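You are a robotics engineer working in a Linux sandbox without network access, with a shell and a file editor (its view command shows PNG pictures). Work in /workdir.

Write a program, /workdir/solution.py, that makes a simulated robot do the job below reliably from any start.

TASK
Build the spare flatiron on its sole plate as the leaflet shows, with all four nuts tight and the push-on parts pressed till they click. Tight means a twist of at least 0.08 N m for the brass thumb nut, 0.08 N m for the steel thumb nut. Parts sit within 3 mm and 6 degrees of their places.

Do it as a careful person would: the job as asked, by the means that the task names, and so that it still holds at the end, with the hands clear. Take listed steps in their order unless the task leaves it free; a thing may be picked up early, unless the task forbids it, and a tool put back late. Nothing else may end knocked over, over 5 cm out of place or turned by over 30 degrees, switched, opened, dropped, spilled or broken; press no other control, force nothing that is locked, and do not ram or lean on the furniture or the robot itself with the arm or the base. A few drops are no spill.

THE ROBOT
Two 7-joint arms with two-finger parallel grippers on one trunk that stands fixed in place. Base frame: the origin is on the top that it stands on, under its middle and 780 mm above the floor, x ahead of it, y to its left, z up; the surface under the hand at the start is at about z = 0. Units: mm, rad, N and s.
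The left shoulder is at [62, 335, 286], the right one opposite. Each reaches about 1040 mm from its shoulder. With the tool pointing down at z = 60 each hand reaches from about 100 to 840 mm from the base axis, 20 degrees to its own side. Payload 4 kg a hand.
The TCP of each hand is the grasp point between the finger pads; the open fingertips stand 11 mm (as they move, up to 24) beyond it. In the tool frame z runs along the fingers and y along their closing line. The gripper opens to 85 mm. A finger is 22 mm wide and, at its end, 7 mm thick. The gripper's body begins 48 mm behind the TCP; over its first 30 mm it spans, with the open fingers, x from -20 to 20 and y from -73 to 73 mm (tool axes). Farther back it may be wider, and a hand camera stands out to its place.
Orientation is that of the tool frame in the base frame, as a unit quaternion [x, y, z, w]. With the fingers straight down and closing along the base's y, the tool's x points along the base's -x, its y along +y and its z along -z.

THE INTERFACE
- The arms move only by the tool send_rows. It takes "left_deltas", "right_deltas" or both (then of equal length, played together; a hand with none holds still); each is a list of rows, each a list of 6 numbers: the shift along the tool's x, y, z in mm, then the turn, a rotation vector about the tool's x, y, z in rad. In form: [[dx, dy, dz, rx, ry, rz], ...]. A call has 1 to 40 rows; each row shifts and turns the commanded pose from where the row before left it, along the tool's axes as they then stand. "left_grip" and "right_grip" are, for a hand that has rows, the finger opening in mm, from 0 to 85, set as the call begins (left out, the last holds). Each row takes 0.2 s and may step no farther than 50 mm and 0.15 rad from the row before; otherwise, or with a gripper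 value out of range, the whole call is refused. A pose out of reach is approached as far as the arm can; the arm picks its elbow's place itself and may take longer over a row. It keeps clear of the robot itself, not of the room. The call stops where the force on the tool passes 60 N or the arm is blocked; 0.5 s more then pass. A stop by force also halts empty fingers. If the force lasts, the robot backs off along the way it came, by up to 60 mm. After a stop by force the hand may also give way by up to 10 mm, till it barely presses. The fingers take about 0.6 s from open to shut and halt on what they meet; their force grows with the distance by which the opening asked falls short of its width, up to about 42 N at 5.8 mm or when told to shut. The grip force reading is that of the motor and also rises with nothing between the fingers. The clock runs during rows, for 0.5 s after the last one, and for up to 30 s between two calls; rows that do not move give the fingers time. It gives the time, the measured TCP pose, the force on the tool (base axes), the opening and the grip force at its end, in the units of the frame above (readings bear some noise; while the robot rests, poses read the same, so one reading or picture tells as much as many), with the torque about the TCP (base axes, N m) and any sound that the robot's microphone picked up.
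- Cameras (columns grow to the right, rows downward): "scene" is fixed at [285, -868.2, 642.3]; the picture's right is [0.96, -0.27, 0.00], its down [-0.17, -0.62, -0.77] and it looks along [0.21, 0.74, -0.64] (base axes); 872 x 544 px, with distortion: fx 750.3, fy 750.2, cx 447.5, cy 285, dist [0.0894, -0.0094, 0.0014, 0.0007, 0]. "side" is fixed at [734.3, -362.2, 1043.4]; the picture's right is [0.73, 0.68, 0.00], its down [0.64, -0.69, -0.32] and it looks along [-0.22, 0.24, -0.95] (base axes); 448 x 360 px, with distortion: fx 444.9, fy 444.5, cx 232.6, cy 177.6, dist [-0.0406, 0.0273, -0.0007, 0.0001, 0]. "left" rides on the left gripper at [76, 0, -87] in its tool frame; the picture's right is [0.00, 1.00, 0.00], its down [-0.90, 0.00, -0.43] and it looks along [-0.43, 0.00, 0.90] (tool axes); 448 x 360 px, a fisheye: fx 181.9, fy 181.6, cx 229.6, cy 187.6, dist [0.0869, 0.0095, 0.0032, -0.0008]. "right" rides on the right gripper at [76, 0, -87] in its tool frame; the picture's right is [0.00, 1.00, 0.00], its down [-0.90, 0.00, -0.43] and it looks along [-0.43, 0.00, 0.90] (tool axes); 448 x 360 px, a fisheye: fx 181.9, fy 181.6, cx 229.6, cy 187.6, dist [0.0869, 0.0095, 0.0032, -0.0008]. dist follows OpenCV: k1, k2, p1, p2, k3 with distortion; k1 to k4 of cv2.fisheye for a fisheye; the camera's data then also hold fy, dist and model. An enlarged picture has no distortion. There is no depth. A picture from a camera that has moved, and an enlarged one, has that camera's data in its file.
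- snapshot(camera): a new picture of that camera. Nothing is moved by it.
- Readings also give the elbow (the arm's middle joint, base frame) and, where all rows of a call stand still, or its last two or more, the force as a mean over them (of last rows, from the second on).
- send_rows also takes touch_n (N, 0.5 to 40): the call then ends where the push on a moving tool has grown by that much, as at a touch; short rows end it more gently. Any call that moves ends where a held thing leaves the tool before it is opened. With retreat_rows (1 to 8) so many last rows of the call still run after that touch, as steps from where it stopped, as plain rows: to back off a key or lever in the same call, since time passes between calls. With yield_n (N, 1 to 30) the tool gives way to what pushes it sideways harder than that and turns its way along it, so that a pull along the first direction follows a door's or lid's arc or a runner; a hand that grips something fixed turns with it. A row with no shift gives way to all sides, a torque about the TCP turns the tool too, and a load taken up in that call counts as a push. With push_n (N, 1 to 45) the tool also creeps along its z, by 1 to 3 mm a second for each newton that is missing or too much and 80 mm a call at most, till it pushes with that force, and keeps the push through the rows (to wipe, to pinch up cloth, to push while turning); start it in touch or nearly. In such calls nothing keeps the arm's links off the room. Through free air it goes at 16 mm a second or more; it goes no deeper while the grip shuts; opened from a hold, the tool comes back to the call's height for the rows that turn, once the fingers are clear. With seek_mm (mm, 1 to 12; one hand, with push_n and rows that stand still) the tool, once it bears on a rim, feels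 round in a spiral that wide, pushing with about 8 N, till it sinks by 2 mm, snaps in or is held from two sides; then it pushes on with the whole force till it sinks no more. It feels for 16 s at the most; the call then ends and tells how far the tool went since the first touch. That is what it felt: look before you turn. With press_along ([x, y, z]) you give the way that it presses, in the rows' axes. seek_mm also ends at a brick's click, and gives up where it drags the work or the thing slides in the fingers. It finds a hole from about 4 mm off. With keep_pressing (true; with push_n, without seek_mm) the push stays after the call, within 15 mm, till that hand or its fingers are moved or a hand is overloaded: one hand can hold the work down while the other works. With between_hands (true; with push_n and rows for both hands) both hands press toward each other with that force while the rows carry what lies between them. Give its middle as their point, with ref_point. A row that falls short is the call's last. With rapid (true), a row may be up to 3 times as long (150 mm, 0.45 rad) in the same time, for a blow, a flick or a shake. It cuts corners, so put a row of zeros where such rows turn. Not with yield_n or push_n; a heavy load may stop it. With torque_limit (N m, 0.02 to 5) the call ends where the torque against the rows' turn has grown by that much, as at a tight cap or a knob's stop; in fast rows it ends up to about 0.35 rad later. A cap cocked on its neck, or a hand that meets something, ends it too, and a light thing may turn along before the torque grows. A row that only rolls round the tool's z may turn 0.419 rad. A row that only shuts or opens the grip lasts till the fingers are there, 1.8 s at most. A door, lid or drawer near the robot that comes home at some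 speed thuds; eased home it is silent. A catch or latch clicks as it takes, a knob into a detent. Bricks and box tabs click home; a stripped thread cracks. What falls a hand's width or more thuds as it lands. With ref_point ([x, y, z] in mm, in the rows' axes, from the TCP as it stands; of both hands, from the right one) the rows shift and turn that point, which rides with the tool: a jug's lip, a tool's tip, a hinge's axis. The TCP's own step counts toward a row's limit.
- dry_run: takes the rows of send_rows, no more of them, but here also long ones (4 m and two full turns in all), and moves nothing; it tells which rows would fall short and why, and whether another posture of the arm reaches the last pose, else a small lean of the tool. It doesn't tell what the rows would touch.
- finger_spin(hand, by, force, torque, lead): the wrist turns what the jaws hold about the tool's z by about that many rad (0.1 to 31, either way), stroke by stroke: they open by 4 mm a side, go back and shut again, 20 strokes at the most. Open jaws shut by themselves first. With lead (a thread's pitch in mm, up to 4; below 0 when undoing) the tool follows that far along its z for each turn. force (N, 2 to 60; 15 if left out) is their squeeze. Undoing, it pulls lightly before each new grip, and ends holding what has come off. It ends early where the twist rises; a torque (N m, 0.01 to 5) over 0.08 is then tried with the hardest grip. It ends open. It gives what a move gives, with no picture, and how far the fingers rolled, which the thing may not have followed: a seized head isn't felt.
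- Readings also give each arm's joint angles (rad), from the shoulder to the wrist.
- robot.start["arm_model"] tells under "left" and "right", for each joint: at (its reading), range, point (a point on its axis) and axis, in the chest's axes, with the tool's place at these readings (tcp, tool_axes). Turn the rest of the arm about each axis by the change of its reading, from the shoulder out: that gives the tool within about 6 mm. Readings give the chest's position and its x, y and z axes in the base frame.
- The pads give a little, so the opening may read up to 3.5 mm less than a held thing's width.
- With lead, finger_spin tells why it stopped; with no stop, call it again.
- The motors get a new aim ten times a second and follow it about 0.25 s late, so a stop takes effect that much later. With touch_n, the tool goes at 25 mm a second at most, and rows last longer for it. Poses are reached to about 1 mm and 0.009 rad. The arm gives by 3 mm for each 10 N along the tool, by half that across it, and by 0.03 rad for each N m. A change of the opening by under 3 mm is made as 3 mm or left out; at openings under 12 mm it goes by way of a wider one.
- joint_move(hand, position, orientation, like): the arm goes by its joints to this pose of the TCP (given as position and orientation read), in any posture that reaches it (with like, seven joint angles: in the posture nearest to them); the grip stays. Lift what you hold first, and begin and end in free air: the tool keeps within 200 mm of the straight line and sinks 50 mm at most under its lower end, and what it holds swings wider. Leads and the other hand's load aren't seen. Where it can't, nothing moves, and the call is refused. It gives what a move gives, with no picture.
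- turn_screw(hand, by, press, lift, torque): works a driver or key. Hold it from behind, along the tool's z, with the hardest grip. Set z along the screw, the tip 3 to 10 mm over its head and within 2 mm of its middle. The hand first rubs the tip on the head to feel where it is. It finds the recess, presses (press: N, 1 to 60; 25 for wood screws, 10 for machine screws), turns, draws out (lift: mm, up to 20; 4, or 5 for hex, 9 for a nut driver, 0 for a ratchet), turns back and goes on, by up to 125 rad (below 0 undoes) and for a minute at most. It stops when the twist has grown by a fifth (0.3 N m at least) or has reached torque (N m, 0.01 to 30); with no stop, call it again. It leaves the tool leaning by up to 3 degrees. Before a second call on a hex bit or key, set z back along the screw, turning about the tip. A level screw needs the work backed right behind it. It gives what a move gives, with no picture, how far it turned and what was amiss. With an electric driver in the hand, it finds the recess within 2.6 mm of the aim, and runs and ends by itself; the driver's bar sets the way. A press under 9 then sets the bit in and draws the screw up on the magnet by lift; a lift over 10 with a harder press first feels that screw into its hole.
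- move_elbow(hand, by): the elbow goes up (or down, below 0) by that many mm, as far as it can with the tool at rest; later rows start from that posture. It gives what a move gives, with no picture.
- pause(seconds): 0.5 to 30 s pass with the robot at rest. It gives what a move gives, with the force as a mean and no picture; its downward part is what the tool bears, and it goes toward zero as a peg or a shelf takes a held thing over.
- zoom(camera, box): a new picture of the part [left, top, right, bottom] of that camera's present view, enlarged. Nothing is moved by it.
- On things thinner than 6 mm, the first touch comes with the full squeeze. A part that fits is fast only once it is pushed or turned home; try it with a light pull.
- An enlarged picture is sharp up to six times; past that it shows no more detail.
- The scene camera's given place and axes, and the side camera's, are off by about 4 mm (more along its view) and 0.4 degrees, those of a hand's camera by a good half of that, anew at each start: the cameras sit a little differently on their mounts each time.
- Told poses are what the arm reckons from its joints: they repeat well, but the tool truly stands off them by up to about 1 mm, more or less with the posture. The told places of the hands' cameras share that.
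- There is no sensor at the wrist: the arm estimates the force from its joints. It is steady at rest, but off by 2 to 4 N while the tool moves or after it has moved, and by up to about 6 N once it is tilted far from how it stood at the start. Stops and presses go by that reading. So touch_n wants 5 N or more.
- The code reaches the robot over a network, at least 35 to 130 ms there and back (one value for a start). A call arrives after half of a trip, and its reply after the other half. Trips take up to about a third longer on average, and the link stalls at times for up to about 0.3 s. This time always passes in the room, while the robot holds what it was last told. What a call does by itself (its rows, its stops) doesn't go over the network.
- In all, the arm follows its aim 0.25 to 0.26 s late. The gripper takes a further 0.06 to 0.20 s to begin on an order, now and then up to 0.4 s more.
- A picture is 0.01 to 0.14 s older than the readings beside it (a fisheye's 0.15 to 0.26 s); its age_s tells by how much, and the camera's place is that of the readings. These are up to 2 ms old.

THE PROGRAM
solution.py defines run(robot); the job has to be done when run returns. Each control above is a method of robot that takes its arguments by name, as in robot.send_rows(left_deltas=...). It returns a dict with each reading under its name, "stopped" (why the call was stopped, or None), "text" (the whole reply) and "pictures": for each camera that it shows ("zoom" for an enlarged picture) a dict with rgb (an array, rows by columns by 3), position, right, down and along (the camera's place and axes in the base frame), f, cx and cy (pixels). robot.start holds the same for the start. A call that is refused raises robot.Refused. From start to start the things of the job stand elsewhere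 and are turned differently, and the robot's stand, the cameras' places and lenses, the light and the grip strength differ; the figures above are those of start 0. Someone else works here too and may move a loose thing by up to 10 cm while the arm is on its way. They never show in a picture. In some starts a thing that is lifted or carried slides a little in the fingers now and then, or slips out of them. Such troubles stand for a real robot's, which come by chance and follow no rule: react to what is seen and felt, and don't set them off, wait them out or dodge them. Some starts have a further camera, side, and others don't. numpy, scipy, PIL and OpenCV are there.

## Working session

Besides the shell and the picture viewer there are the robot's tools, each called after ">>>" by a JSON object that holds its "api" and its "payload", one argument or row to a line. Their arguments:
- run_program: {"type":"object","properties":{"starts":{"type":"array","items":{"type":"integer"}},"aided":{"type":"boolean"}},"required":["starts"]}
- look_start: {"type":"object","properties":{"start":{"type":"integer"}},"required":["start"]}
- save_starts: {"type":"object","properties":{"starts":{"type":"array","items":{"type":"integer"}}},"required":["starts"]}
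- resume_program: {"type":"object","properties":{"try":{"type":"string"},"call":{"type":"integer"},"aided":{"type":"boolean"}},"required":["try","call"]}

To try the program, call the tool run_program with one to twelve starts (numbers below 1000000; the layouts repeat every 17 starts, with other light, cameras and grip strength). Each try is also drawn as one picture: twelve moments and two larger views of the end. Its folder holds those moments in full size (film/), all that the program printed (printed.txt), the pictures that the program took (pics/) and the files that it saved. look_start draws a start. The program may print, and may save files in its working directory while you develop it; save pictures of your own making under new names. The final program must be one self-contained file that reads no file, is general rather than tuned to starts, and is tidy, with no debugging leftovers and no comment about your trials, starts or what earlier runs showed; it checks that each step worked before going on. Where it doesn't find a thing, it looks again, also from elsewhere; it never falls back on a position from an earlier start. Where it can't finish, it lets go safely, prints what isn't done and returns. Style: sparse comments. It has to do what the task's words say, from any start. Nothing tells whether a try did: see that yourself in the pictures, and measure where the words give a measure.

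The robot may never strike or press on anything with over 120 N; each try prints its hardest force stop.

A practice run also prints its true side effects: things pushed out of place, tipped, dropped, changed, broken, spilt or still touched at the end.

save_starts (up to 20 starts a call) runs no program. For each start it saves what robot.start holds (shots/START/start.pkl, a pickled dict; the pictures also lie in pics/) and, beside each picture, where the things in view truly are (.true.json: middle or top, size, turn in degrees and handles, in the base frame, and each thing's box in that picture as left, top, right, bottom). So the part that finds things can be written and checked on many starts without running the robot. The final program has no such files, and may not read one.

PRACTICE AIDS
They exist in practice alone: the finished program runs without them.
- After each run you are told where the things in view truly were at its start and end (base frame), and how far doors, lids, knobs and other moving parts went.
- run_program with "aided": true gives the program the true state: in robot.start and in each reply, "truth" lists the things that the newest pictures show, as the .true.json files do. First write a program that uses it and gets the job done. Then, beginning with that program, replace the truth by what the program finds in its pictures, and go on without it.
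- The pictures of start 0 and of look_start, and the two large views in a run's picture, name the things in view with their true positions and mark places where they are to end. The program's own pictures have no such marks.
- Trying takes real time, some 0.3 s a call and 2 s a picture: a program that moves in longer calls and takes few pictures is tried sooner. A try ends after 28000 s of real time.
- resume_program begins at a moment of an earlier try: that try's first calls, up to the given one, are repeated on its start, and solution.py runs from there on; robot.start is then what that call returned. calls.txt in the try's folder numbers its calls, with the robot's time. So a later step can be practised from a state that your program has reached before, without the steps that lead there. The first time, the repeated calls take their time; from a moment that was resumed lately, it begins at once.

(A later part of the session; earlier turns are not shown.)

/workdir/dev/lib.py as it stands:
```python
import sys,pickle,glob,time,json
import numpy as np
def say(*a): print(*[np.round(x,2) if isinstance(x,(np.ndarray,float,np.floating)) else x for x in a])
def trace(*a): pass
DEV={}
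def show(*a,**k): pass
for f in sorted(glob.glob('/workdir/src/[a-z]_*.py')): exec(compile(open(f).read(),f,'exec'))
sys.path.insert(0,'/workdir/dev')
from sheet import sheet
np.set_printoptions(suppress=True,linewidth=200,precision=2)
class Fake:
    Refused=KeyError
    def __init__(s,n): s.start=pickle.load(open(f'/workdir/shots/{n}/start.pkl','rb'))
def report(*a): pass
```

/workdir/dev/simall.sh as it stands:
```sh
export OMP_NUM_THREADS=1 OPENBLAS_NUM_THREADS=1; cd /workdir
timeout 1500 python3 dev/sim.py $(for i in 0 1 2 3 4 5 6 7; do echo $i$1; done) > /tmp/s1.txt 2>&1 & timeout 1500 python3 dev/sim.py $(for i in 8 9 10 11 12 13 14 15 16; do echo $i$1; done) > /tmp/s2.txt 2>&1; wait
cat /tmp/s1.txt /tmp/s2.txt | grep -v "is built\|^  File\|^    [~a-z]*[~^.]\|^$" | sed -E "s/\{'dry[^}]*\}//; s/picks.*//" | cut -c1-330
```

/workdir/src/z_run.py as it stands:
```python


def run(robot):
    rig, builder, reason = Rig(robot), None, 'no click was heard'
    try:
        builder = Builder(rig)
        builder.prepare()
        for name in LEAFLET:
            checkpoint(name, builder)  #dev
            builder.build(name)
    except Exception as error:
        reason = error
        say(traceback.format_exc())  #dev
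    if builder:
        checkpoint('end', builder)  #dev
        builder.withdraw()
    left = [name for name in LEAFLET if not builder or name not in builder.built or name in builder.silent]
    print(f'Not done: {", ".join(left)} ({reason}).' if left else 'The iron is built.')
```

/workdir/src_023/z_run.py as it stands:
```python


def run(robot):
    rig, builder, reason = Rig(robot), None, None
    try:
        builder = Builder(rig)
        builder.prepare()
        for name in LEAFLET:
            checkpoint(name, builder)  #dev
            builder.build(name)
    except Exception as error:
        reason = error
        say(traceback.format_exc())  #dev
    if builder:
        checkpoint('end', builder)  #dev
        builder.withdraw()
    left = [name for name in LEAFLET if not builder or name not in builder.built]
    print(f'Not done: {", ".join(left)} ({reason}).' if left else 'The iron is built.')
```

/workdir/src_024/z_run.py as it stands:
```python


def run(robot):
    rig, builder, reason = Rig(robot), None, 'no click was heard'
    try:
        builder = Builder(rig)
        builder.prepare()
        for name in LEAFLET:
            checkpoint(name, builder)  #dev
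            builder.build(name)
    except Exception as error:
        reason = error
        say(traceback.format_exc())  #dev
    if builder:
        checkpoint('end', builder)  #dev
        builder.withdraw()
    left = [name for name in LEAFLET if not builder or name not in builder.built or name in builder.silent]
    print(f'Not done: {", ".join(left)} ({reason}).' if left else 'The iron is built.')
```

```bash
cd /workdir && export OMP_NUM_THREADS=1 OPENBLAS_NUM_THREADS=1; cat dev/sim.py; timeout 570 bash dev/simall.sh 2>&1 | cut -c1-220
```

```text
"""sim.py LAYOUT[:seed[:faults]] ...: whole job on a kinematic robot with truth-based perception and a swept collision check"""
exec(open('/workdir/dev/lib.py').read()); exec(open('/workdir/dev/truth.py').read())
import traceback, os, resource
VERBOSE=os.environ.get('V'); S=None; BLANK=np.zeros((448,448,3),np.uint8)
_say=say
def say(*a):
    if a[0]=='plan': S.plans.append(f"{S.step.split()[0][:5]}{'*' if a[1] else ''}:{a[2][0]}{a[4]:.0f}/{np.degrees(angle(a[6],-Z)):.0f}/m{a[10]:.1f}")
    if VERBOSE or a[0] in('TROUBLE','REFUSED','HIT','FAULT') or 'Traceback' in str(a[0]): _say(f'  [{S.n} {S.step} {S.t:.0f}s]',*a)
    if a[0]=='drag':
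        _say('drag',*a[1:]); b=min(S.W.bodies[2:],key=lambda b:np.linalg.norm(b.middle-S.B.active.pose[:3,3]+[0,0,30])); b.pose=moved(b.pose,a[2]*[.5,.5,0]); S.settle(b)
def nut_truth(*a): pass
def checkpoint(name,B): S.step=name; S.B=B; S.marks.append((name,S.t))
class Refused(Exception): pass
class Sim:
    Refused=Refused
    def __init__(s,n,seed,faults):
        global S; S=s
        s.n,s.rng,s.faults,s.t,s.step,s.marks,s.hits,s.calls,s.picks=n,np.random.default_rng(seed),faults,0,'',[],[],Counter(),Counter()
        s.plans=[]; s.start=Fake(n).start; s.now={k:v for k,v in s.start.items() if k!='pictures'}
        rig=Rig(s); s.arms={a.side:a for a in rig.arms}
        global sight_board; sight_board=lambda rig:np.eye(4)
        s.W=W=true_world(rig,shot_truth(n)).world
        s.sole=W.bodies[0]
        KINDS={st.kind.name:st.kind for st in LEAFLET.values()}; f=f'/workdir/dev/seen/{n}.pkl'
        if os.path.exists(f):
            F,L=pickle.load(open(f,'rb')); L=[(KINDS[k],W.board.pose@inv(F)@T,sc) for k,T,sc in L]
            W.bodies=[b for b in W.bodies if b.kind not in(CAP,SLEEVE)]+[Body(k,max([l for l in L if l[0] is k],key=lambda l:l[2])[1]) for k in (CAP,SLEEVE) if any(l[0] is k for l in L)]
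            for b in W.bodies[2:]:
                for k,T,sc in L:
                    t=angle(T[:3,2],Z)
                    if k is b.kind and b.tilt>.05 and np.linalg.norm(carry(T,k.middle)-b.middle)<4 and min(abs(t-b.tilt),abs(np.pi-t-b.tilt))<.25: b.pose=pose(T[:3,:3],b.middle-T[:3,:3]@k.middle); break
        for k in (CAP,SLEEVE):
            if not any(b.kind is k for b in W.bodies):
                b=Body(k,np.eye(4)); W.bodies.append(b); s.scatter(b,carry(W.board.pose,(0,-60,0)),330,min(rests(k),key=lambda R:abs(R[2,2])))
        for b in W.bodies[2:]:
            if b.kind is HANDLE and b.tilt>.5: s.settle(b)
        sight_board=lambda rig:moved(W.board.pose,[*s.rng.normal(0,3,2),0],[0,0,s.rng.normal(0,.01)])
        s.T={k:a.pose for k,a in s.arms.items()}; s.q={k:a.reading('joint angles') for k,a in s.arms.items()}
        s.w={k:85. for k in s.arms}; s.held={k:None for k in s.arms}; s.on={}; s.elbow={k:a.reading('elbow') for k,a in s.arms.items()}
    def settle(s,b): b.pose=resting(b.kind,at_rest(b.kind,b.pose[:3,:3]),np.r_[b.middle[:2],s.W.floor(b.middle)])
    def scatter(s,b,p,span,R):
        for _ in range(500):
            b.pose=pose(turn(Z,s.rng.uniform(0,7))@R,p+[*s.rng.uniform(-span,span,2),0]); s.settle(b)
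            loc=carry(inv(s.W.board.pose),b.middle)
            if abs(loc[0])<360 and -150<loc[1]<100 and s.W.clearance(b.pose[None],b.kind.balls,bodies=[o for o in s.W.bodies if o is not b],cap=30)[0]>12: return
        raise RuntimeError('no place')
    def ik(s,side,T,q):
        Q,room,el,_=(v[0] for v in s.arms[side].solve(T[None],rad(np.arange(-80,81,4))))
        cost=np.abs(Q-q); 
        if abs(q[1])<.35: cost[:,:3]*=.2
        if abs(q[5])<.3: cost[:,[4,6]]*=.2
        c=np.where(room>0,np.square(cost).sum(1)+.02*np.tile(rad(np.arange(-80,81,4)),2)**2,99); k=c.argmin()
        return (Q[k],el[k]) if room[k]>0 and cost[k].max()<1 else None
    def reply(s,stopped=None,**k):
        for side in s.arms:
            s.now.update({f'{side}_position':s.T[side][:3,3].tolist(),f'{side}_orientation':Rotation.from_matrix(s.T[side][:3,:3]).as_quat().tolist(),
              f'{side}_width':s.w[side],f'{side}_joint angles':s.q[side].tolist(),f'{side}_elbow':list(s.elbow[side])})
        return {**s.now,'stopped':stopped,'text':'',**k}
    def dry_run(s,**a):
        s.calls['dry']+=1; s.t+=.15; (key,rows),=a.items(); side=key[:-7]; T,q=s.T[side],s.q[side]
        assert len(rows)<=40
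        for r in rows:
            n=int(max(np.linalg.norm(r[:3])/40,np.linalg.norm(r[3:])/.14))+1
            for i in range(1,n+1):
                o=s.ik(side,T@pose(turn(np.array(r[3:])*i/n),np.array(r[:3])*i/n),q)
                if o is None: return {'text':'short'}
                q=o[0]
            T=T@pose(turn(r[3:]),r[:3])
        return {'text':'ok'}
    def seat(s,b):
        """the leaflet step and true seat that the body is over"""
        for name,st in LEAFLET.items():
            if st.kind is b.kind and (not st.host or st.host in s.on) and s.on.get(name,b) is b:
                F=(s.on[st.host] if st.host else s.sole).pose@st.seat
                if np.linalg.norm((F-b.pose)[:2,3])<2.5 and b.tilt<.06: return name,st,F
    def check(s,side,poses,widths,what):
        h=s.held[side]; poses=np.array(poses); widths=np.round(np.array(widths)/2)*2; others=[b for b in s.W.bodies if not h or b is not h[0]]
        for w in set(widths):
            P=poses[widths==w]; B=gripper_balls(w,w)
            for b in [s.W.board,s.W.behind]+others:
                if b is not s.W.board and b is not s.W.behind and np.linalg.norm(P[:,:3,3]-b.middle,axis=1).min()>b.kind.radius+330: continue
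                c=s.W.clearance(P,B,bodies=[b],cap=1); own=np.linalg.norm(P[c.argmin(),:3,3]-b.middle)<b.kind.radius+22 and b.kind is getattr(LEAFLET.get(s.step),'kind',0)
                if c.min()<(-2.5 if own else -.6): s.hit(f'{side} hand w{w:.0f} vs {b.kind.name} {c.min():.1f} at {P[c.argmin(),:3,3].round()} tool {P[c.argmin(),:3,2].round(1)}')
        if h:
            b=h[0]; P=poses@inv(h[1]); keep=b.pose; pts=thinned(b.shape.skin[:,:3],400); pts=np.c_[pts,0*pts[:,0]]
            free=[]
            for T in P: b.pose=T; free.append(not s.seat(b))
            b.pose=keep; P=P[free]
            for o in [s.W.board,s.W.behind]+others if len(P) else []:
                c=s.W.clearance(P,pts,bodies=[o],cap=1)
                if c.min()<-1.5 and np.linalg.norm((P[c.argmin()]-h[2])[:2,3])>2: s.hit(f'{b.kind.name} vs {o.kind.name} {c.min():.1f} {what}')
    def hit(s,m):
        if not s.hits or s.hits[-1].split()[:5]!=m.split()[:5]: say('HIT',m,[f.name for f in traceback.extract_stack() if '/src/' in f.filename][-5:-2])
        s.hits.append(m)
    def shut(s,side,goal):
        T=s.T[side]
        if s.held[side]:
            if goal>s.w[side]:
                b=s.held[side][0]; s.held[side]=None; s.release(b); s.w[side]=goal
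            return
        s.w[side],old=goal,s.w[side]
        if goal>=old: return
        for b in s.W.bodies[2:]:
            p=carry(inv(T)@b.pose,np.vstack([b.shape.skin[:,:3],b.shape.corners])); p=p[(np.abs(p[:,0])<11)&(p[:,2]<tip(min(85,max(goal,12))))&(p[:,2]>-15)&(np.abs(p[:,1])<old/2+1)]
            if len(p) and np.ptp(p[:,1])>goal:
                w=np.ptp(p[:,1]); p=p[p[:,2]<tip(w)]
                if not len(p): continue
                s.w[side]=w=np.ptp(p[:,1])
                if b.kind.fit=='screw' and b in s.on.values(): s.nut=b; return
                b.pose=moved(b.pose,-T[:3,1]*(p[:,1].max()+p[:,1].min())/2)
                s.held[side]=(b,inv(b.pose)@T,b.pose); s.on={k:v for k,v in s.on.items() if v is not b}; s.picks[s.step]+=1; return
    def release(s,b):
        o=s.seat(b)
        if o and (b.pose-o[2])[2,3]<o[1].rise+1:
            s.on[o[0]]=b; yaw=heading(b.pose[:3,0]); b.pose=pose(turn(Z,yaw),o[2][:3,3]+[0,0,5.3*(b.kind.fit=='screw')])
        else:
            gap=carry(b.pose,b.shape.corners)[:,2].min()-9
            if gap>6: say('HIT',f'{b.kind.name} let go {gap:.0f} over the board'); s.hits.append('drop')
            s.settle(b)
    def send_rows(s,touch_n=None,**a):
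        s.calls['rows']+=1
        side='left' if 'left_deltas' in a else 'right'; rows=a[f'{side}_deltas']; T=s.T[side]; stopped=None
        if not 0<len(rows)<=40: raise Refused('rows')
        for r in rows:
            if np.linalg.norm(r[:3])>50 or np.linalg.norm(r[3:])>(.419 if not any(r[:5]) else .15): raise Refused(f'step {r}')
        w0=s.w[side]; s.nut=None if a.get(f'{side}_grip',0)>w0 else getattr(s,'nut',None)
        if f'{side}_grip' in a: s.shut(side,a[f'{side}_grip'])
        poses,widths,k=[T],[w0],0; s.t+=.65
        for r in rows:
            r=np.array(r); n=int(max(np.linalg.norm(r[:3])/(.5 if touch_n else 4),np.linalg.norm(r[3:])/.05))+1; A=T; s.t+=max(.2,np.linalg.norm(r[:3])/25*bool(touch_n))
            if r.any():
                o=s.ik(side,A@pose(turn(r[3:]),r[:3]),s.q[side])
                if o is None: say('HIT','fell short',[f.name for f in traceback.extract_stack() if '/src/' in f.filename][-5:-2]); s.hits.append('short'); break
                s.q[side],s.elbow[side]=o
            h=s.held[side]
            for i in range(1,n+1):
                T=A@pose(turn(r[3:]*i/n),r[:3]*i/n); poses.append(T); widths.append(w0+(s.w[side]-w0)*np.clip((k+i/n-1)/3,0,1))
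                if h: h[0].pose=T@inv(h[1])
                if touch_n and T[2,3]<poses[-2][2,3]:
                    if h:
                        o=s.seat(h[0]); c=carry(h[0].pose,h[0].shape.corners)
                        if o and (h[0].pose-o[2])[2,3]<{'screw':5.3,'push':1,'loose':0}[h[0].kind.fit] or (c[:,2]-s.W.floor(c,0)).min()<0 or s.W.clearance(T[None],gripper_balls(round(s.w[side]),round(s.w[side])),bodies=[s.W.board])[0]<0: stopped='touch'
                    elif s.w[side]<3 and s.W.clearance(T[None],gripper_balls(0,0),bodies=s.W.bodies)[0]<0: stopped='touch'
                if stopped: break
            if s.nut is not None and r[5]>0:
                F=s.seat(s.nut)[2]; s.nut.pose[2,3]=max(F[2,3],s.nut.pose[2,3]-r[5]/2/np.pi*.8); s.nut.turns=getattr(s.nut,'turns',0)+r[5]/2/np.pi
            k+=1
            if h and not stopped and np.linalg.norm(r[:3])>10 and s.rng.random()<.006*s.faults:
                say('FAULT','drop',h[0].kind.name); s.check(side,poses,widths,''); poses,widths=[T],widths[-1:]; s.held[side]=None; s.w[side]=0; stopped='the held thing left the tool'
                R=rests(h[0].kind); s.scatter(h[0],h[0].middle,60+h[0].kind.radius,R[s.rng.integers(len(R))])
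            if stopped: break
        s.T[side]=T; s.check(side,poses,[s.w[side]]*len(poses) if s.held[side] else widths,'')
        if not s.held[side] and len(rows)>6 and s.rng.random()<.02*s.faults and T[2,3]>60:
            bs=[b for b in s.W.bodies[2:] if b.kind is getattr(LEAFLET.get(s.step),'kind',0) and b not in s.on.values()]
            if bs:
                b=min(bs,key=lambda b:np.linalg.norm(b.middle-T[:3,3])); say('FAULT','moved',b.kind.name); s.scatter(b,b.middle,70,at_rest(b.kind,b.pose[:3,:3]))
        return s.reply(stopped)
    def joint_move(s,hand,position,orientation,like=None):
        s.calls['joint']+=1; T=pose(Rotation.from_quat(orientation).as_matrix(),position); s.t+=4
        Q,room,el,_=(v[0] for v in s.arms[hand].solve(T[None]))
        if room.max()<=0: raise Refused('reach')
        k=np.where(room>0,np.abs(Q-(s.q[hand] if like is None else like)).sum(1),99).argmin()
        s.T[hand],s.q[hand],s.elbow[hand]=T,Q[k],el[k]
        if s.held[hand]: s.held[hand][0].pose=T@inv(s.held[hand][1])
        return s.reply()
    def move_elbow(s,hand,by):
        s.t+=2; Q,room,el,_=(v[0] for v in s.arms[hand].solve(s.T[hand][None]))
        k=np.where((room>0)&(Q[:,5]*s.q[hand][5]>0)&(np.abs(Q-s.q[hand])[:,4:].max(1)<2.5),el[:,2],0).argmax()
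        if room[k]>0: s.q[hand],s.elbow[hand]=Q[k],el[k]
        return s.reply()
    def zoom(s,camera,box):
        s.calls['zoom']+=1; s.t+=.15; L=s.start['pictures'][camera]; C=s.T[camera]@MOUNT
        assert box[2]>box[0] and box[3]>box[1]
        u=(np.array([(box[0],box[1]),(box[2],box[1]),(box[0],box[3]),(box[2],box[3]),((box[0]+box[2])/2,(box[1]+box[3])/2)],float)-[L['cx'],L['cy']])/L['f']
        r=np.linalg.norm(u,axis=1,keepdims=True)+1e-9; a=r/(1+.087*r*r); p=u/r*np.tan(np.minimum(a,1.3))
        f=448/np.ptp(p[:4],axis=0).max(); m=(p[:4].min(0)+p[:4].max(0))/2
        return {'pictures':{'zoom':dict(rgb=BLANK,f=f,cx=224-f*m[0],cy=224-f*m[1],position=C[:3,3],right=C[:3,0],down=C[:3,1],along=C[:3,2])},'text':'','stopped':None}
def truth_near(shape,T,views,reach):
    F=np.eye(4)
    if views and views[0].camera is views[0].__dict__.get('mount_of',MOUNT): F=inv(S.T[views[0].side])
    mid=np.mean(shape.bounds,0); out=[]
    for b in [S.W.board]+S.W.bodies:
        if b.shape is shape:
            P=F@b.pose
            if b.kind is SPACER and P[:3,2]@T[:3,2]<0: b.pose=flipped(SPACER,b.pose); P=F@b.pose
            if b.kind.turns==0: R=swing(T[:3,2],P[:3,2])@T[:3,:3]; P=pose(R,P[:3,3])
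            if b.kind.turns==2 and P[:3,0]@T[:3,0]<0: P=P@pose(turn(Z,np.pi))
            d=np.linalg.norm(carry(P,thinned(shape.corners,20))-carry(T,thinned(shape.corners,20)),axis=1).mean()
            scr=[(o.shape,F@o.pose,0) for o in S.W.bodies if o is not b] if b is not S.W.board else []
            if d<reach and sum(len(visible_edges(shape,P,v,scr)[0]) for v in views)>10: out.append((d,P))
    return min(out,key=lambda o:o[0])[1] if out else None
def noisy(T,k=1): return moved(T,S.rng.normal(0,.2*k,3))
def fit(shape,T,views,reaches,spread,axes=None,screens=(),pivot=None,start=None):
    P=truth_near(shape,T,views,1.5*reaches[0]); return T if P is None else noisy(P)
def support(shape,T,views,screens=(),reach=.5): return .8 if truth_near(shape,T,views,1.5) is not None else .1
def refined(body,views,screens,floors,reach): return fit(body.shape,body.pose,views,(reach,),0)
def judged(kind,T,views,screens):
    b=Body(kind,T); b.score=b.evidence=.75 if truth_near(kind.shape,T,views,1.5) is not None else .2; return b
def balance(*a): return np.ones(3)
def slid(body,views): return body.pose
def upside_down(body,views): return False if any(abs(unit(v.eye-body.middle)@body.pose[:3,2])>.45 for v in views) else None
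def search(views,world,kinds,region,hints=(),focus=(),bar=LIKELY):
    found=[]
    for b in S.W.bodies[2:]:
        p=carry(inv(world.board.pose),b.middle)[:2]
        if b.kind in kinds and not(focus and b.kind.large) and (p>region[0]).all() and (p<region[1]).all() and len(showing(views,b.middle,0))>1 and not any(h and h[0] is b for h in S.held.values()):
            n=Body(b.kind,noisy(b.pose,1 if focus else 3)); n.score=n.evidence=.75
            if all(overlap(n,o)<=.1 for o in world.bodies): found.append(n)
    return found,[]
Arm.calibrate=lambda s:True
def _press(arm,forces):
    S.t+=1.3*len(forces)
    if S.rng.random()<(.5 if len(forces)<4 else .9): arm.rig.clicks+=1
Arm.press=_press
for a in sys.argv[1:] if sys.argv[0].endswith("sim.py") else []:
    n,seed,faults=(list(map(int,a.split(':')))+[0,0])[:3]; t0=time.process_time()
    robot=Sim(n,seed,faults); run(robot)
    print(a,f'on {len(S.on)} sim {S.t:.0f}s cpu {time.process_time()-t0:.0f}s mem {resource.getrusage(0).ru_maxrss//1024}',dict(S.calls),'hits',len(S.hits),'picks',{k:v for k,v in S.picks.items() if v>1},'turns',[round(float(getattr(b,'turns',0)),1) for b in S.on.values() if b.kind.fit=='screw'],flush=True)
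    if os.environ.get('P'): print('    ',*[p for p in S.plans if '*' not in p or '/0/' not in p or float(p.split('/m')[1])<3.5])
0 on 18 sim 1828s cpu 49s mem 138  hits 0 
1 on 18 sim 1766s cpu 48s mem 138  hits 0 
2 on 18 sim 1809s cpu 53s mem 138  hits 0 
3 on 18 sim 1779s cpu 50s mem 174  hits 0 
4 on 18 sim 1625s cpu 41s mem 174  hits 0 
5 on 18 sim 1768s cpu 53s mem 174  hits 0 
6 on 18 sim 1726s cpu 56s mem 184  hits 0 
7 on 18 sim 1826s cpu 56s mem 184  hits 0 
8 on 18 sim 1808s cpu 46s mem 138  hits 0 
drag [0.   0.   0.21] [-21.21 -21.21  -0.49] [0. 0. 0.]
9 on 18 sim 1759s cpu 48s mem 142  hits 0 
10 on 18 sim 1692s cpu 45s mem 168  hits 0 
11 on 18 sim 1832s cpu 54s mem 220  hits 0 
12 on 18 sim 1666s cpu 43s mem 220  hits 0 
13 on 18 sim 1793s cpu 53s mem 220  hits 0 
14 on 18 sim 1817s cpu 49s mem 220  hits 0 
15 on 18 sim 1760s cpu 49s mem 220  hits 0 
16 on 18 sim 1758s cpu 50s mem 220  hits 0 
```

```bash
cd /workdir && export OMP_NUM_THREADS=1 OPENBLAS_NUM_THREADS=1 && cat dev/build.py && ls src runs | head -80
```

```text
"""build.py MAIN [state file]: solution.py = src + dev hooks + dev/MAIN.py ;  build.py final"""
import sys,glob,base64,re,os
src=''.join(open(f).read() for f in sorted(glob.glob('/workdir/src/[a-y]_*.py')))
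if sys.argv[1]=='final':
    out=''.join(l for l in (src+open('/workdir/src/z_run.py').read()).splitlines(True) if not l.rstrip().endswith('#dev'))
else:
    out=src+'\n\n'+open('/workdir/dev/hooks.py').read()+open('/workdir/dev/truth.py').read()
    out+=open('/workdir/src/z_run.py' if sys.argv[1]=='dev' else f'/workdir/dev/{sys.argv[1]}.py').read()
    if len(sys.argv)>2:
        out+=f"\nSTATE={base64.b64encode(open(sys.argv[2],'rb').read())!r}\nSTATE_CALL={int(sys.argv[3] if len(sys.argv)>3 else os.path.basename(sys.argv[2]).split('_')[1])}\n"
compile(out,'solution.py','exec'); open('/workdir/solution.py','w').write(out); print(len(out.splitlines()),'lines')
runs:
001_start0
003_start16
004_start0
005_start0
006_start1
006_start10
006_start13
007_start0
007_start10
008_start0
009_start0
010_start0
011_start0
012_start0
013_start0
014_start0
015_start0
015_start1
016_start0
017_start0
018_start0
018_start10
018_start11
018_start13
018_start14
018_start15
018_start2
018_start4
018_start5
018_start6
018_start7
018_start8
019_start0
020_start0
020_start10
020_start14
020_start2
020_start4
020_start5
021_start10
021_start14
022_start1
022_start10
022_start12
022_start14
022_start16
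022_start2
022_start3
022_start5
022_start6
022_start7
022_start8
022_start9
023_start18
023_start19
023_start20
023_start22
023_start23
023_start25
023_start26
023_start28
023_start29
023_start30
023_start32
023_start33
024_start17
024_start21
024_start23
024_start24
024_start26
024_start27
024_start30
024_start31
024_start35
024_start37
024_start43
024_start45

src:
RUN 022 causes: (1) straight move between two vantage poses hit the rear long stud (sole is loose on the board, board loose on table); (2) plan_strokes clearance==level margin bug; (3) find() chose the other nut while one sat on the stud; (4) fuse lifted after pressing took the block along; (5) outer knuckle model too slim (handle); (6) programs share my 4 GB: surveys OOM-killed with 12 in parallel; (7) s9 spindle along board edge needs end-to-end hold. Cap dev runs (abort early): batch took 7 h.
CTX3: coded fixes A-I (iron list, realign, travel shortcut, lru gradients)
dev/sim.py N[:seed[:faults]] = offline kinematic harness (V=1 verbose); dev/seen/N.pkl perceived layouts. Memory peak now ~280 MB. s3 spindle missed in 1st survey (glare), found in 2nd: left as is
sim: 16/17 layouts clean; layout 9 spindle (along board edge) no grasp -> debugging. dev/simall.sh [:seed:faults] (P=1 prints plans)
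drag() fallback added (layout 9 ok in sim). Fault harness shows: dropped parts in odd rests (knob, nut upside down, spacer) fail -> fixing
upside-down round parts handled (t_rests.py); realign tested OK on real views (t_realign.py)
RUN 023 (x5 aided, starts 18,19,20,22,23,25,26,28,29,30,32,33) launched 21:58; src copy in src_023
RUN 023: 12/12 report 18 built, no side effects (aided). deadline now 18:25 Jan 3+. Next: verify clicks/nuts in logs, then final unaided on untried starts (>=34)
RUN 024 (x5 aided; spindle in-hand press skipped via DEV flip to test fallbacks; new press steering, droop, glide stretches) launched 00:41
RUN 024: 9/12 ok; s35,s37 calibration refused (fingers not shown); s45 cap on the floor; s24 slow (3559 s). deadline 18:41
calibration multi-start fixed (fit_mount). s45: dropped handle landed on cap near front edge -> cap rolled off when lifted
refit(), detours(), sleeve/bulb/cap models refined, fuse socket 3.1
```

```bash
cd /workdir && cat dev/x5.py dev/hooks.py dev/truth.py src/z_run.py; grep -n '#dev' src/*.py | cut -c1-170
```

```text
def run(robot):
    B = resumed(robot)
    if B is None:
        DEV['seen'] = robot.start.get('truth') or []
        B = Builder(Rig(robot)); B.prepare()
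    DEV['flip'] = int(robot.start['right_position'][0] * 10) % 2
    try:
        for name in list(LEAFLET):
            if name in B.built: continue
            checkpoint(name, B)
            B.build(name)
        checkpoint('end', B)
        show('end', B.stereo(carry(B.sole.pose, (0, 0, 90)), 110, 170), [])
    except (Exception, Late) as e:
        say('FAILED', name, traceback.format_exc()); print('FAILED', name, repr(e)[:80])
    DEV['limit'] = 1e9
    B.withdraw()
    print(len(B.built), 'built', B.silent)
import pickle, time, json, glob, io, base64, traceback
np.set_printoptions(suppress=True, linewidth=220, precision=2)
DEV = dict(calls=0, t=0.0, t0=time.time(), views=0, log=open('log.txt', 'a'), truth={})
def say(*a):
    print(f"[{DEV['calls']} {DEV['t']:.0f}s]", *[np.round(x, 2) if isinstance(x, (np.ndarray, float, np.floating)) else x for x in a], file=DEV['log'], flush=True)
class Late(BaseException): pass
def trace(name, args, reply):
    if DEV['t'] > DEV.get('limit', 5000) or time.time() - DEV['t0'] > DEV.get('limit', 5000) * 2.6:
        DEV['limit'] = 1e9; raise Late()
    DEV['calls'] += 1
    DEV['t'] = reply.get('time_s', DEV['t'])
    if reply.get('truth'): DEV['seen'] = [t for t in DEV.get('seen', []) if all(t['name'] != u['name'] or 'nut' in t['name'] and np.linalg.norm(np.subtract(t['centre'], u['centre'])) > 8 for u in reply['truth'])] + reply['truth']
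    for t in reply.get('truth') or []: DEV['truth'].setdefault(t['name'], []).append((DEV['calls'], t['centre'], t['yaw'], t['tilt']))
    short = {k: (f'{len(v)} rows' if 'deltas' in k else v) for k, v in args.items()}
    known = ('left_', 'right_', 'chest', 'time_s', 'text', 'pictures', 'truth', 'stopped')
    extra = {k: v for k, v in reply.items() if not k.startswith(known) and 'joints allow' not in k and 'of its own' not in k}
    side = args.get('hand') or args.get('camera') or ('left' if 'left_deltas' in args else 'right')
    with open('trace.txt', 'a') as f:
        print(DEV['calls'], f"{DEV['t']:.1f} real {time.time() - DEV['t0']:.0f} cpu {time.process_time():.0f}", name, short, '->', reply.get('stopped'),
              *[reply.get(f'{side}_{k}') for k in ('position', 'contact_force', 'width', 'joint angles', 'elbow')], extra, file=f)
    if name in ('finger_spin',) or 'push_n' in args or reply.get('stopped') and 'as much as was' not in reply['stopped'] or 'sound' in reply['text'] or any(w in reply['text'] for w in ('click', 'leant', 'out of reach', 'heard', 'thud')):
        say('   reply', name, short, '|', (reply.get('stopped') or '')[:90], '|', ' ; '.join(l for l in reply['text'].split('\n') if not l.startswith(known) and 'joints allow' not in l))
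class Keep(pickle.Pickler):
    def persistent_id(self, o):
        return self.table.get(id(o))
def dev_table(robot):
    g, t = globals(), {'robot': robot}
    for n, o in list(g.items()):
        if isinstance(o, type) and o.__module__ == Kind.__module__: t[n] = o
        if isinstance(o, Kind):
            t[n] = o; t[n + '.shape'] = o.shape
            for i, h in enumerate(o.holds): t[f'{n}.{i}'] = h
    return t
def dump(o, robot=None):
    b = io.BytesIO(); p = Keep(b); p.table = {id(v): k for k, v in dev_table(robot).items() if v is not None}; p.dump(o)
    return b.getvalue()
def load(f, robot=None):
    t = dev_table(robot); u = pickle.Unpickler(f); u.persistent_load = lambda k: t[k]
    return u.load()
def show(tag, views, bodies, screens=(), hints=()):
    names = {id(o): n for n, o in globals().items() if isinstance(o, Kind)}
    shapes = {id(o.shape): n for n, o in globals().items() if isinstance(o, Kind)}
    def scr(L): return [(shapes.get(id(s), 'fingers'), T, m) for s, T, m in L]
    rec = dict(tag=tag, call=DEV['calls'], truth=DEV.get('seen'), hints=[(names[id(b.kind)], b.pose) for b in hints], bodies=[(names[id(b.kind)], T) for b, T in bodies if id(b.kind) in names], screens=scr(screens), views=[
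        dict(png=cv2.imencode('.png', v.rgb)[1], f=v.f, fy=v.fy, cx=v.cx, cy=v.cy, dist=v.dist, model='fisheye' if v.fisheye else '', camera=v.camera, tool=getattr(v, 'tool', None), subject=getattr(v, 'subject', None), gains=getattr(v, 'gains', None),
             width=getattr(v, 'width', 85), side=getattr(v, 'side', ''), screens=scr(v.screens)) for v in views])
    with open('views.pkl', 'ab') as f: pickle.dump(rec, f)
    say(f"   views #{DEV['views']} {tag}"); DEV['views'] += 1
def checkpoint(tag, builder):
    now, builder.rig.now = builder.rig.now, {k: v for k, v in builder.rig.now.items() if k != 'pictures'}
    open(f"state_{DEV['calls']:04d}_{tag.replace(' ', '_')}.pkl", 'wb').write(dump(builder, builder.rig.robot))
    builder.rig.now = now
    say('=====', tag, f"real {time.time() - DEV['t0']:.0f} cpu {time.process_time():.0f}")
def resumed(robot):
    if not globals().get('STATE'): return None
    b = load(io.BytesIO(base64.b64decode(STATE)), robot); DEV['calls'] = STATE_CALL
    b.rig.now = {**b.rig.now, **robot.start}
    for arm in b.rig.arms: arm.follow()
    return b
def report(tag, found, leads, views, screens, hints=()):
    line = ''
    for b in found:
        ts = [t for t in DEV.get('seen', []) if true_kind(t) is b.kind]
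        t = min(ts, key=lambda t: np.linalg.norm(t['centre'] - b.middle)) if ts else None
        d = np.linalg.norm(t['centre'] - b.middle) if t else 0
        line += f" {b.kind.name.replace(' ', '_')}:{b.score * 100:.0f}/t{np.degrees(b.tilt):.0f}" + (f"!FAR{d:.0f}" if d > 3 else f"!T{t['tilt']}" if t and min(abs(np.degrees(b.tilt) - t['tilt']), abs(180 - np.degrees(b.tilt) - t['tilt'])) > 8 else '')
    say(tag, len(views), line, '| leads', *[f"{b.kind.name.split()[-1 if 'nut' not in b.kind.name else 0]}:{b.score * 100:.0f}" for b in leads if len(views) < 3 or b.kind not in [f.kind for f in found]], f'cpu {time.process_time():.0f}')
    search.options = []
    show(tag, views, [(b, b.pose) for b in found], screens, hints)
def nut_truth(B, arm, body, last):
    if last and DEV.get('seen'):
        arm.look(body.middle, 20)
        t = min(DEV['seen'], key=lambda t: np.linalg.norm(t['centre'] - body.middle))
        say('  nut truth', t['centre'][2], t['yaw'])
TRUE_KINDS = {'element': ELEMENT, 'plate': PLATE, 'spacer': SPACER, 'thermostat': THERMOSTAT, 'block': BLOCK, 'cover': COVER,
              'deck': DECK, 'spindle': SPINDLE, 'fuse': FUSE, 'knob': KNOB, 'handle': HANDLE, 'bulb': BULB, 'lens': CAP, 'guard': SLEEVE}
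def true_kind(t):
    w = t['name'].split()
    return (BRASS if w[0] == 'brass' else STEEL) if w[-1] == 'nut' else TRUE_KINDS.get(w[-1])
def true_poses(t):
    k = true_kind(t)
    out = []
    for sign in ((1, -1) if t['tilt'] > 3 else (1,)):
        R = turn(Z, rad(t['yaw'])) @ turn(X, sign * rad(t['tilt']))
        out.append(pose(R, np.array(t['centre']) - R @ k.middle))
    return k, out
def shot_truth(n):
    T = {}
    for f in glob.glob(f'/workdir/shots/{n}/pics/*.true.json'):
        t = json.load(open(f))
        for x in (t if isinstance(t, list) else t['things']): T[(x['name'], tuple(x['centre']))] = x
    return list(T.values())
def true_world(rig, things):
    el = [t for t in things if 'element' in t['name']][0]
    o = np.array(el['centre']) - [244, -152, 18]; o[2] = 0
    I = pose(turn(Z, rad(45)), np.array([477, -25, 16]) + o)
    world = World(rig.arms, I @ inv(SOLE_PLACE))
    sole, jig = Body(SOLE, I), Body(JIG, world.board.pose)
    world.bodies = [sole, jig]
    for t in things:
        k, Ts = true_poses(t)
        if 3 < t['tilt'] < 60:
            p = carry(inv(world.board.pose), t['centre']); a = int(np.argmax(np.abs(p[:2]) - BOARD_HALF))
            out = world.board.pose[:3, a] * np.sign(p[a]); R = turn(np.cross(Z, out), rad(t['tilt'])) @ turn(Z, rad(t['yaw']))
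            Ts = [pose(R, np.array(t['centre']) - R @ k.middle)]
        b = Body(k, Ts[-1]); b.guesses = Ts; world.bodies.append(b)
    if things and [t for t in things if t['centre'] == [749, -26, 22]]:
        R = swing(Z, turn(Z, rad(-2.2)) @ [8.9, 26, 0]); world.bodies.append(Body(CAP, pose(R, (790.1, 144.9, 18.5))))
        R = swing(Z, [34.4, -12, 0]); world.bodies.append(Body(SLEEVE, pose(R, (791.5, 98.6, 17))))
        h = [b for b in world.bodies if b.kind is HANDLE][0]; h.pose = h.guesses[0]
    B = Builder(rig); B.world, B.sole, B.jig, B.iron = world, sole, jig, [sole]
    return B


def run(robot):
    rig, builder, reason = Rig(robot), None, 'no click was heard'
    try:
        builder = Builder(rig)
        builder.prepare()
        for name in LEAFLET:
            checkpoint(name, builder)  #dev
            builder.build(name)
    except Exception as error:
        reason = error
        say(traceback.format_exc())  #dev
    if builder:
        checkpoint('end', builder)  #dev
        builder.withdraw()
    left = [name for name in LEAFLET if not builder or name not in builder.built or name in builder.silent]
    print(f'Not done: {", ".join(left)} ({reason}).' if left else 'The iron is built.')
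src/d_arm.py:105:        trace(name, args, reply)  #dev
src/d_arm.py:213:            say('  press', force, load, (self.aim - rest)[:3, 3], (self.pose - rest)[:3, 3], self.width, 'tips', carry(self.pose, tips) - spot)  #dev
src/d_arm.py:244:                say('REFUSED', self.side, self.reading('position'), self.reading('joint angles'), T[:3, 3], posture and like, error)  #dev
src/d_arm.py:262:        view.width, view.side = self.width, self.side  #dev
src/d_arm.py:276:        say('calibration', self.side, (self.mount - MOUNT)[:3, 3], score)  #dev
src/f_find.py:262:            say('  end', kind.name, facing, support(rim, T, [view]))  #dev
src/f_find.py:370:        search.options = getattr(search, 'options', []) + options  #dev
src/f_find.py:401:    say('board', best[0], best[1][:3, 3], np.degrees(heading(best[1][:3, 0])))  #dev
src/g_scout.py:194:        say('survey', T[:3, 3], np.degrees(heading(T[:3, 0])), support(BOARD.shape, T, views), support(SOLE.shape, self.sole.pose, views), self.gains *
src/g_scout.py:221:        report('close' if focus else 'review', found, leads, views, self.screens(*found), hints)  #dev
src/h_job.py:123:        say('measure', body.kind.name, found.middle - body.middle, np.degrees(rotvec(found.pose[:3, :3] @ body.pose[:3, :3].T)), [round(b.score, 2) for b
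src/h_job.py:124:        show('pick ' + body.kind.name, views, [(body, found.pose)], screens)  #dev
src/h_job.py:138:        say('grip', arm.width, arm.reading('finger_force'), arm.reading('contact_force'), (inv(grasp.pose) @ arm.pose)[:3, 3])  #dev
src/h_job.py:161:        for F, s in zip(fits, scores): say('  held', carry(F, pivot) - carry(was, pivot), np.degrees(rotvec(F[:3, :3] @ was[:3, :3].T)), s, arm.width)  #
src/h_job.py:162:        show('held ' + body.kind.name, views, [(body, T)])  #dev
src/h_job.py:185:        say('put down', (arm.pose @ inv(grasp.inner) - grasp.goal)[:3, 3], arm.reading('contact_force'))  #dev
src/h_job.py:223:        say('drag', (arm.pose - start)[:3, 3], (end - start)[:3, 3], arm.reading('contact_force'))  #dev
src/h_job.py:238:        say('realign', top.kind.name, [round(f[0], 2) for f in fits], distance, twist)  #dev
src/h_job.py:239:        show('realign', views, [(top, T)])  #dev
src/h_job.py:280:        say('sight', [(inv(hover) @ T)[:3, 3].round() for T in places[pair]], np.array(seen)[pair], np.degrees(angle(*rays[pair])), len(places))  #dev
src/h_job.py:300:        say('pins', carry(T, pivot) - carry(host.pose, pivot), np.degrees(rotvec(T[:3, :3] @ host.pose[:3, :3].T)), score, len(views))  #dev
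src/h_job.py:301:        show('pins ' + body.kind.name, views, [(host, T)], screens)  #dev
src/h_job.py:323:                say('touch', (arm.pose @ inv(grasp.inner) - home)[:3, 3], arm.reading('contact_force'))  #dev
src/h_job.py:367:        say('inspect', (body.pose - seat)[:3, 3], np.degrees(rotvec(body.pose[:3, :3] @ seat[:3, :3].T)), score)  #dev
src/h_job.py:368:        show('inspect ' + body.kind.name, views, [(body, body.pose)], screens)  #dev
src/h_job.py:387:        say('top', (arm.pose - T)[:3, 3], pinch, arm.width)  #dev
src/h_job.py:430:        say('strokes', arm.side, np.degrees(yaw), stroke)  #dev
src/h_job.py:442:                nut_truth(self, arm, body, last)  #dev
src/h_job.py:446:                nut_truth(self, arm, body, last)  #dev
src/h_job.py:450:            say('nut', height, last)  #dev
src/h_job.py:471:        say('plan', direct, grasp.arm.side, 'w', grasp.hold.width, 'tool', grasp.pose[:3, 2], 'tips', grasp.tips[:, 2].min(), 'merit', grasp.merit, 'lean
src/h_job.py:501:                say('TROUBLE', name, trouble[:150])  #dev
src/z_run.py:9:            checkpoint(name, builder)  #dev
src/z_run.py:13:        say(traceback.format_exc())  #dev
src/z_run.py:15:        checkpoint('end', builder)  #dev
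```

```bash
cd /workdir && sed -i "/DEV\['flip'\]/d" dev/x5.py && python3 dev/build.py x5 && rm -rf src_025 && cp -r src src_025 && free -m
```

```text
2521 lines
               total        used        free      shared  buff/cache   available
Mem:            3984         390        3464          13         401        3594
Swap:              0           0           0
```

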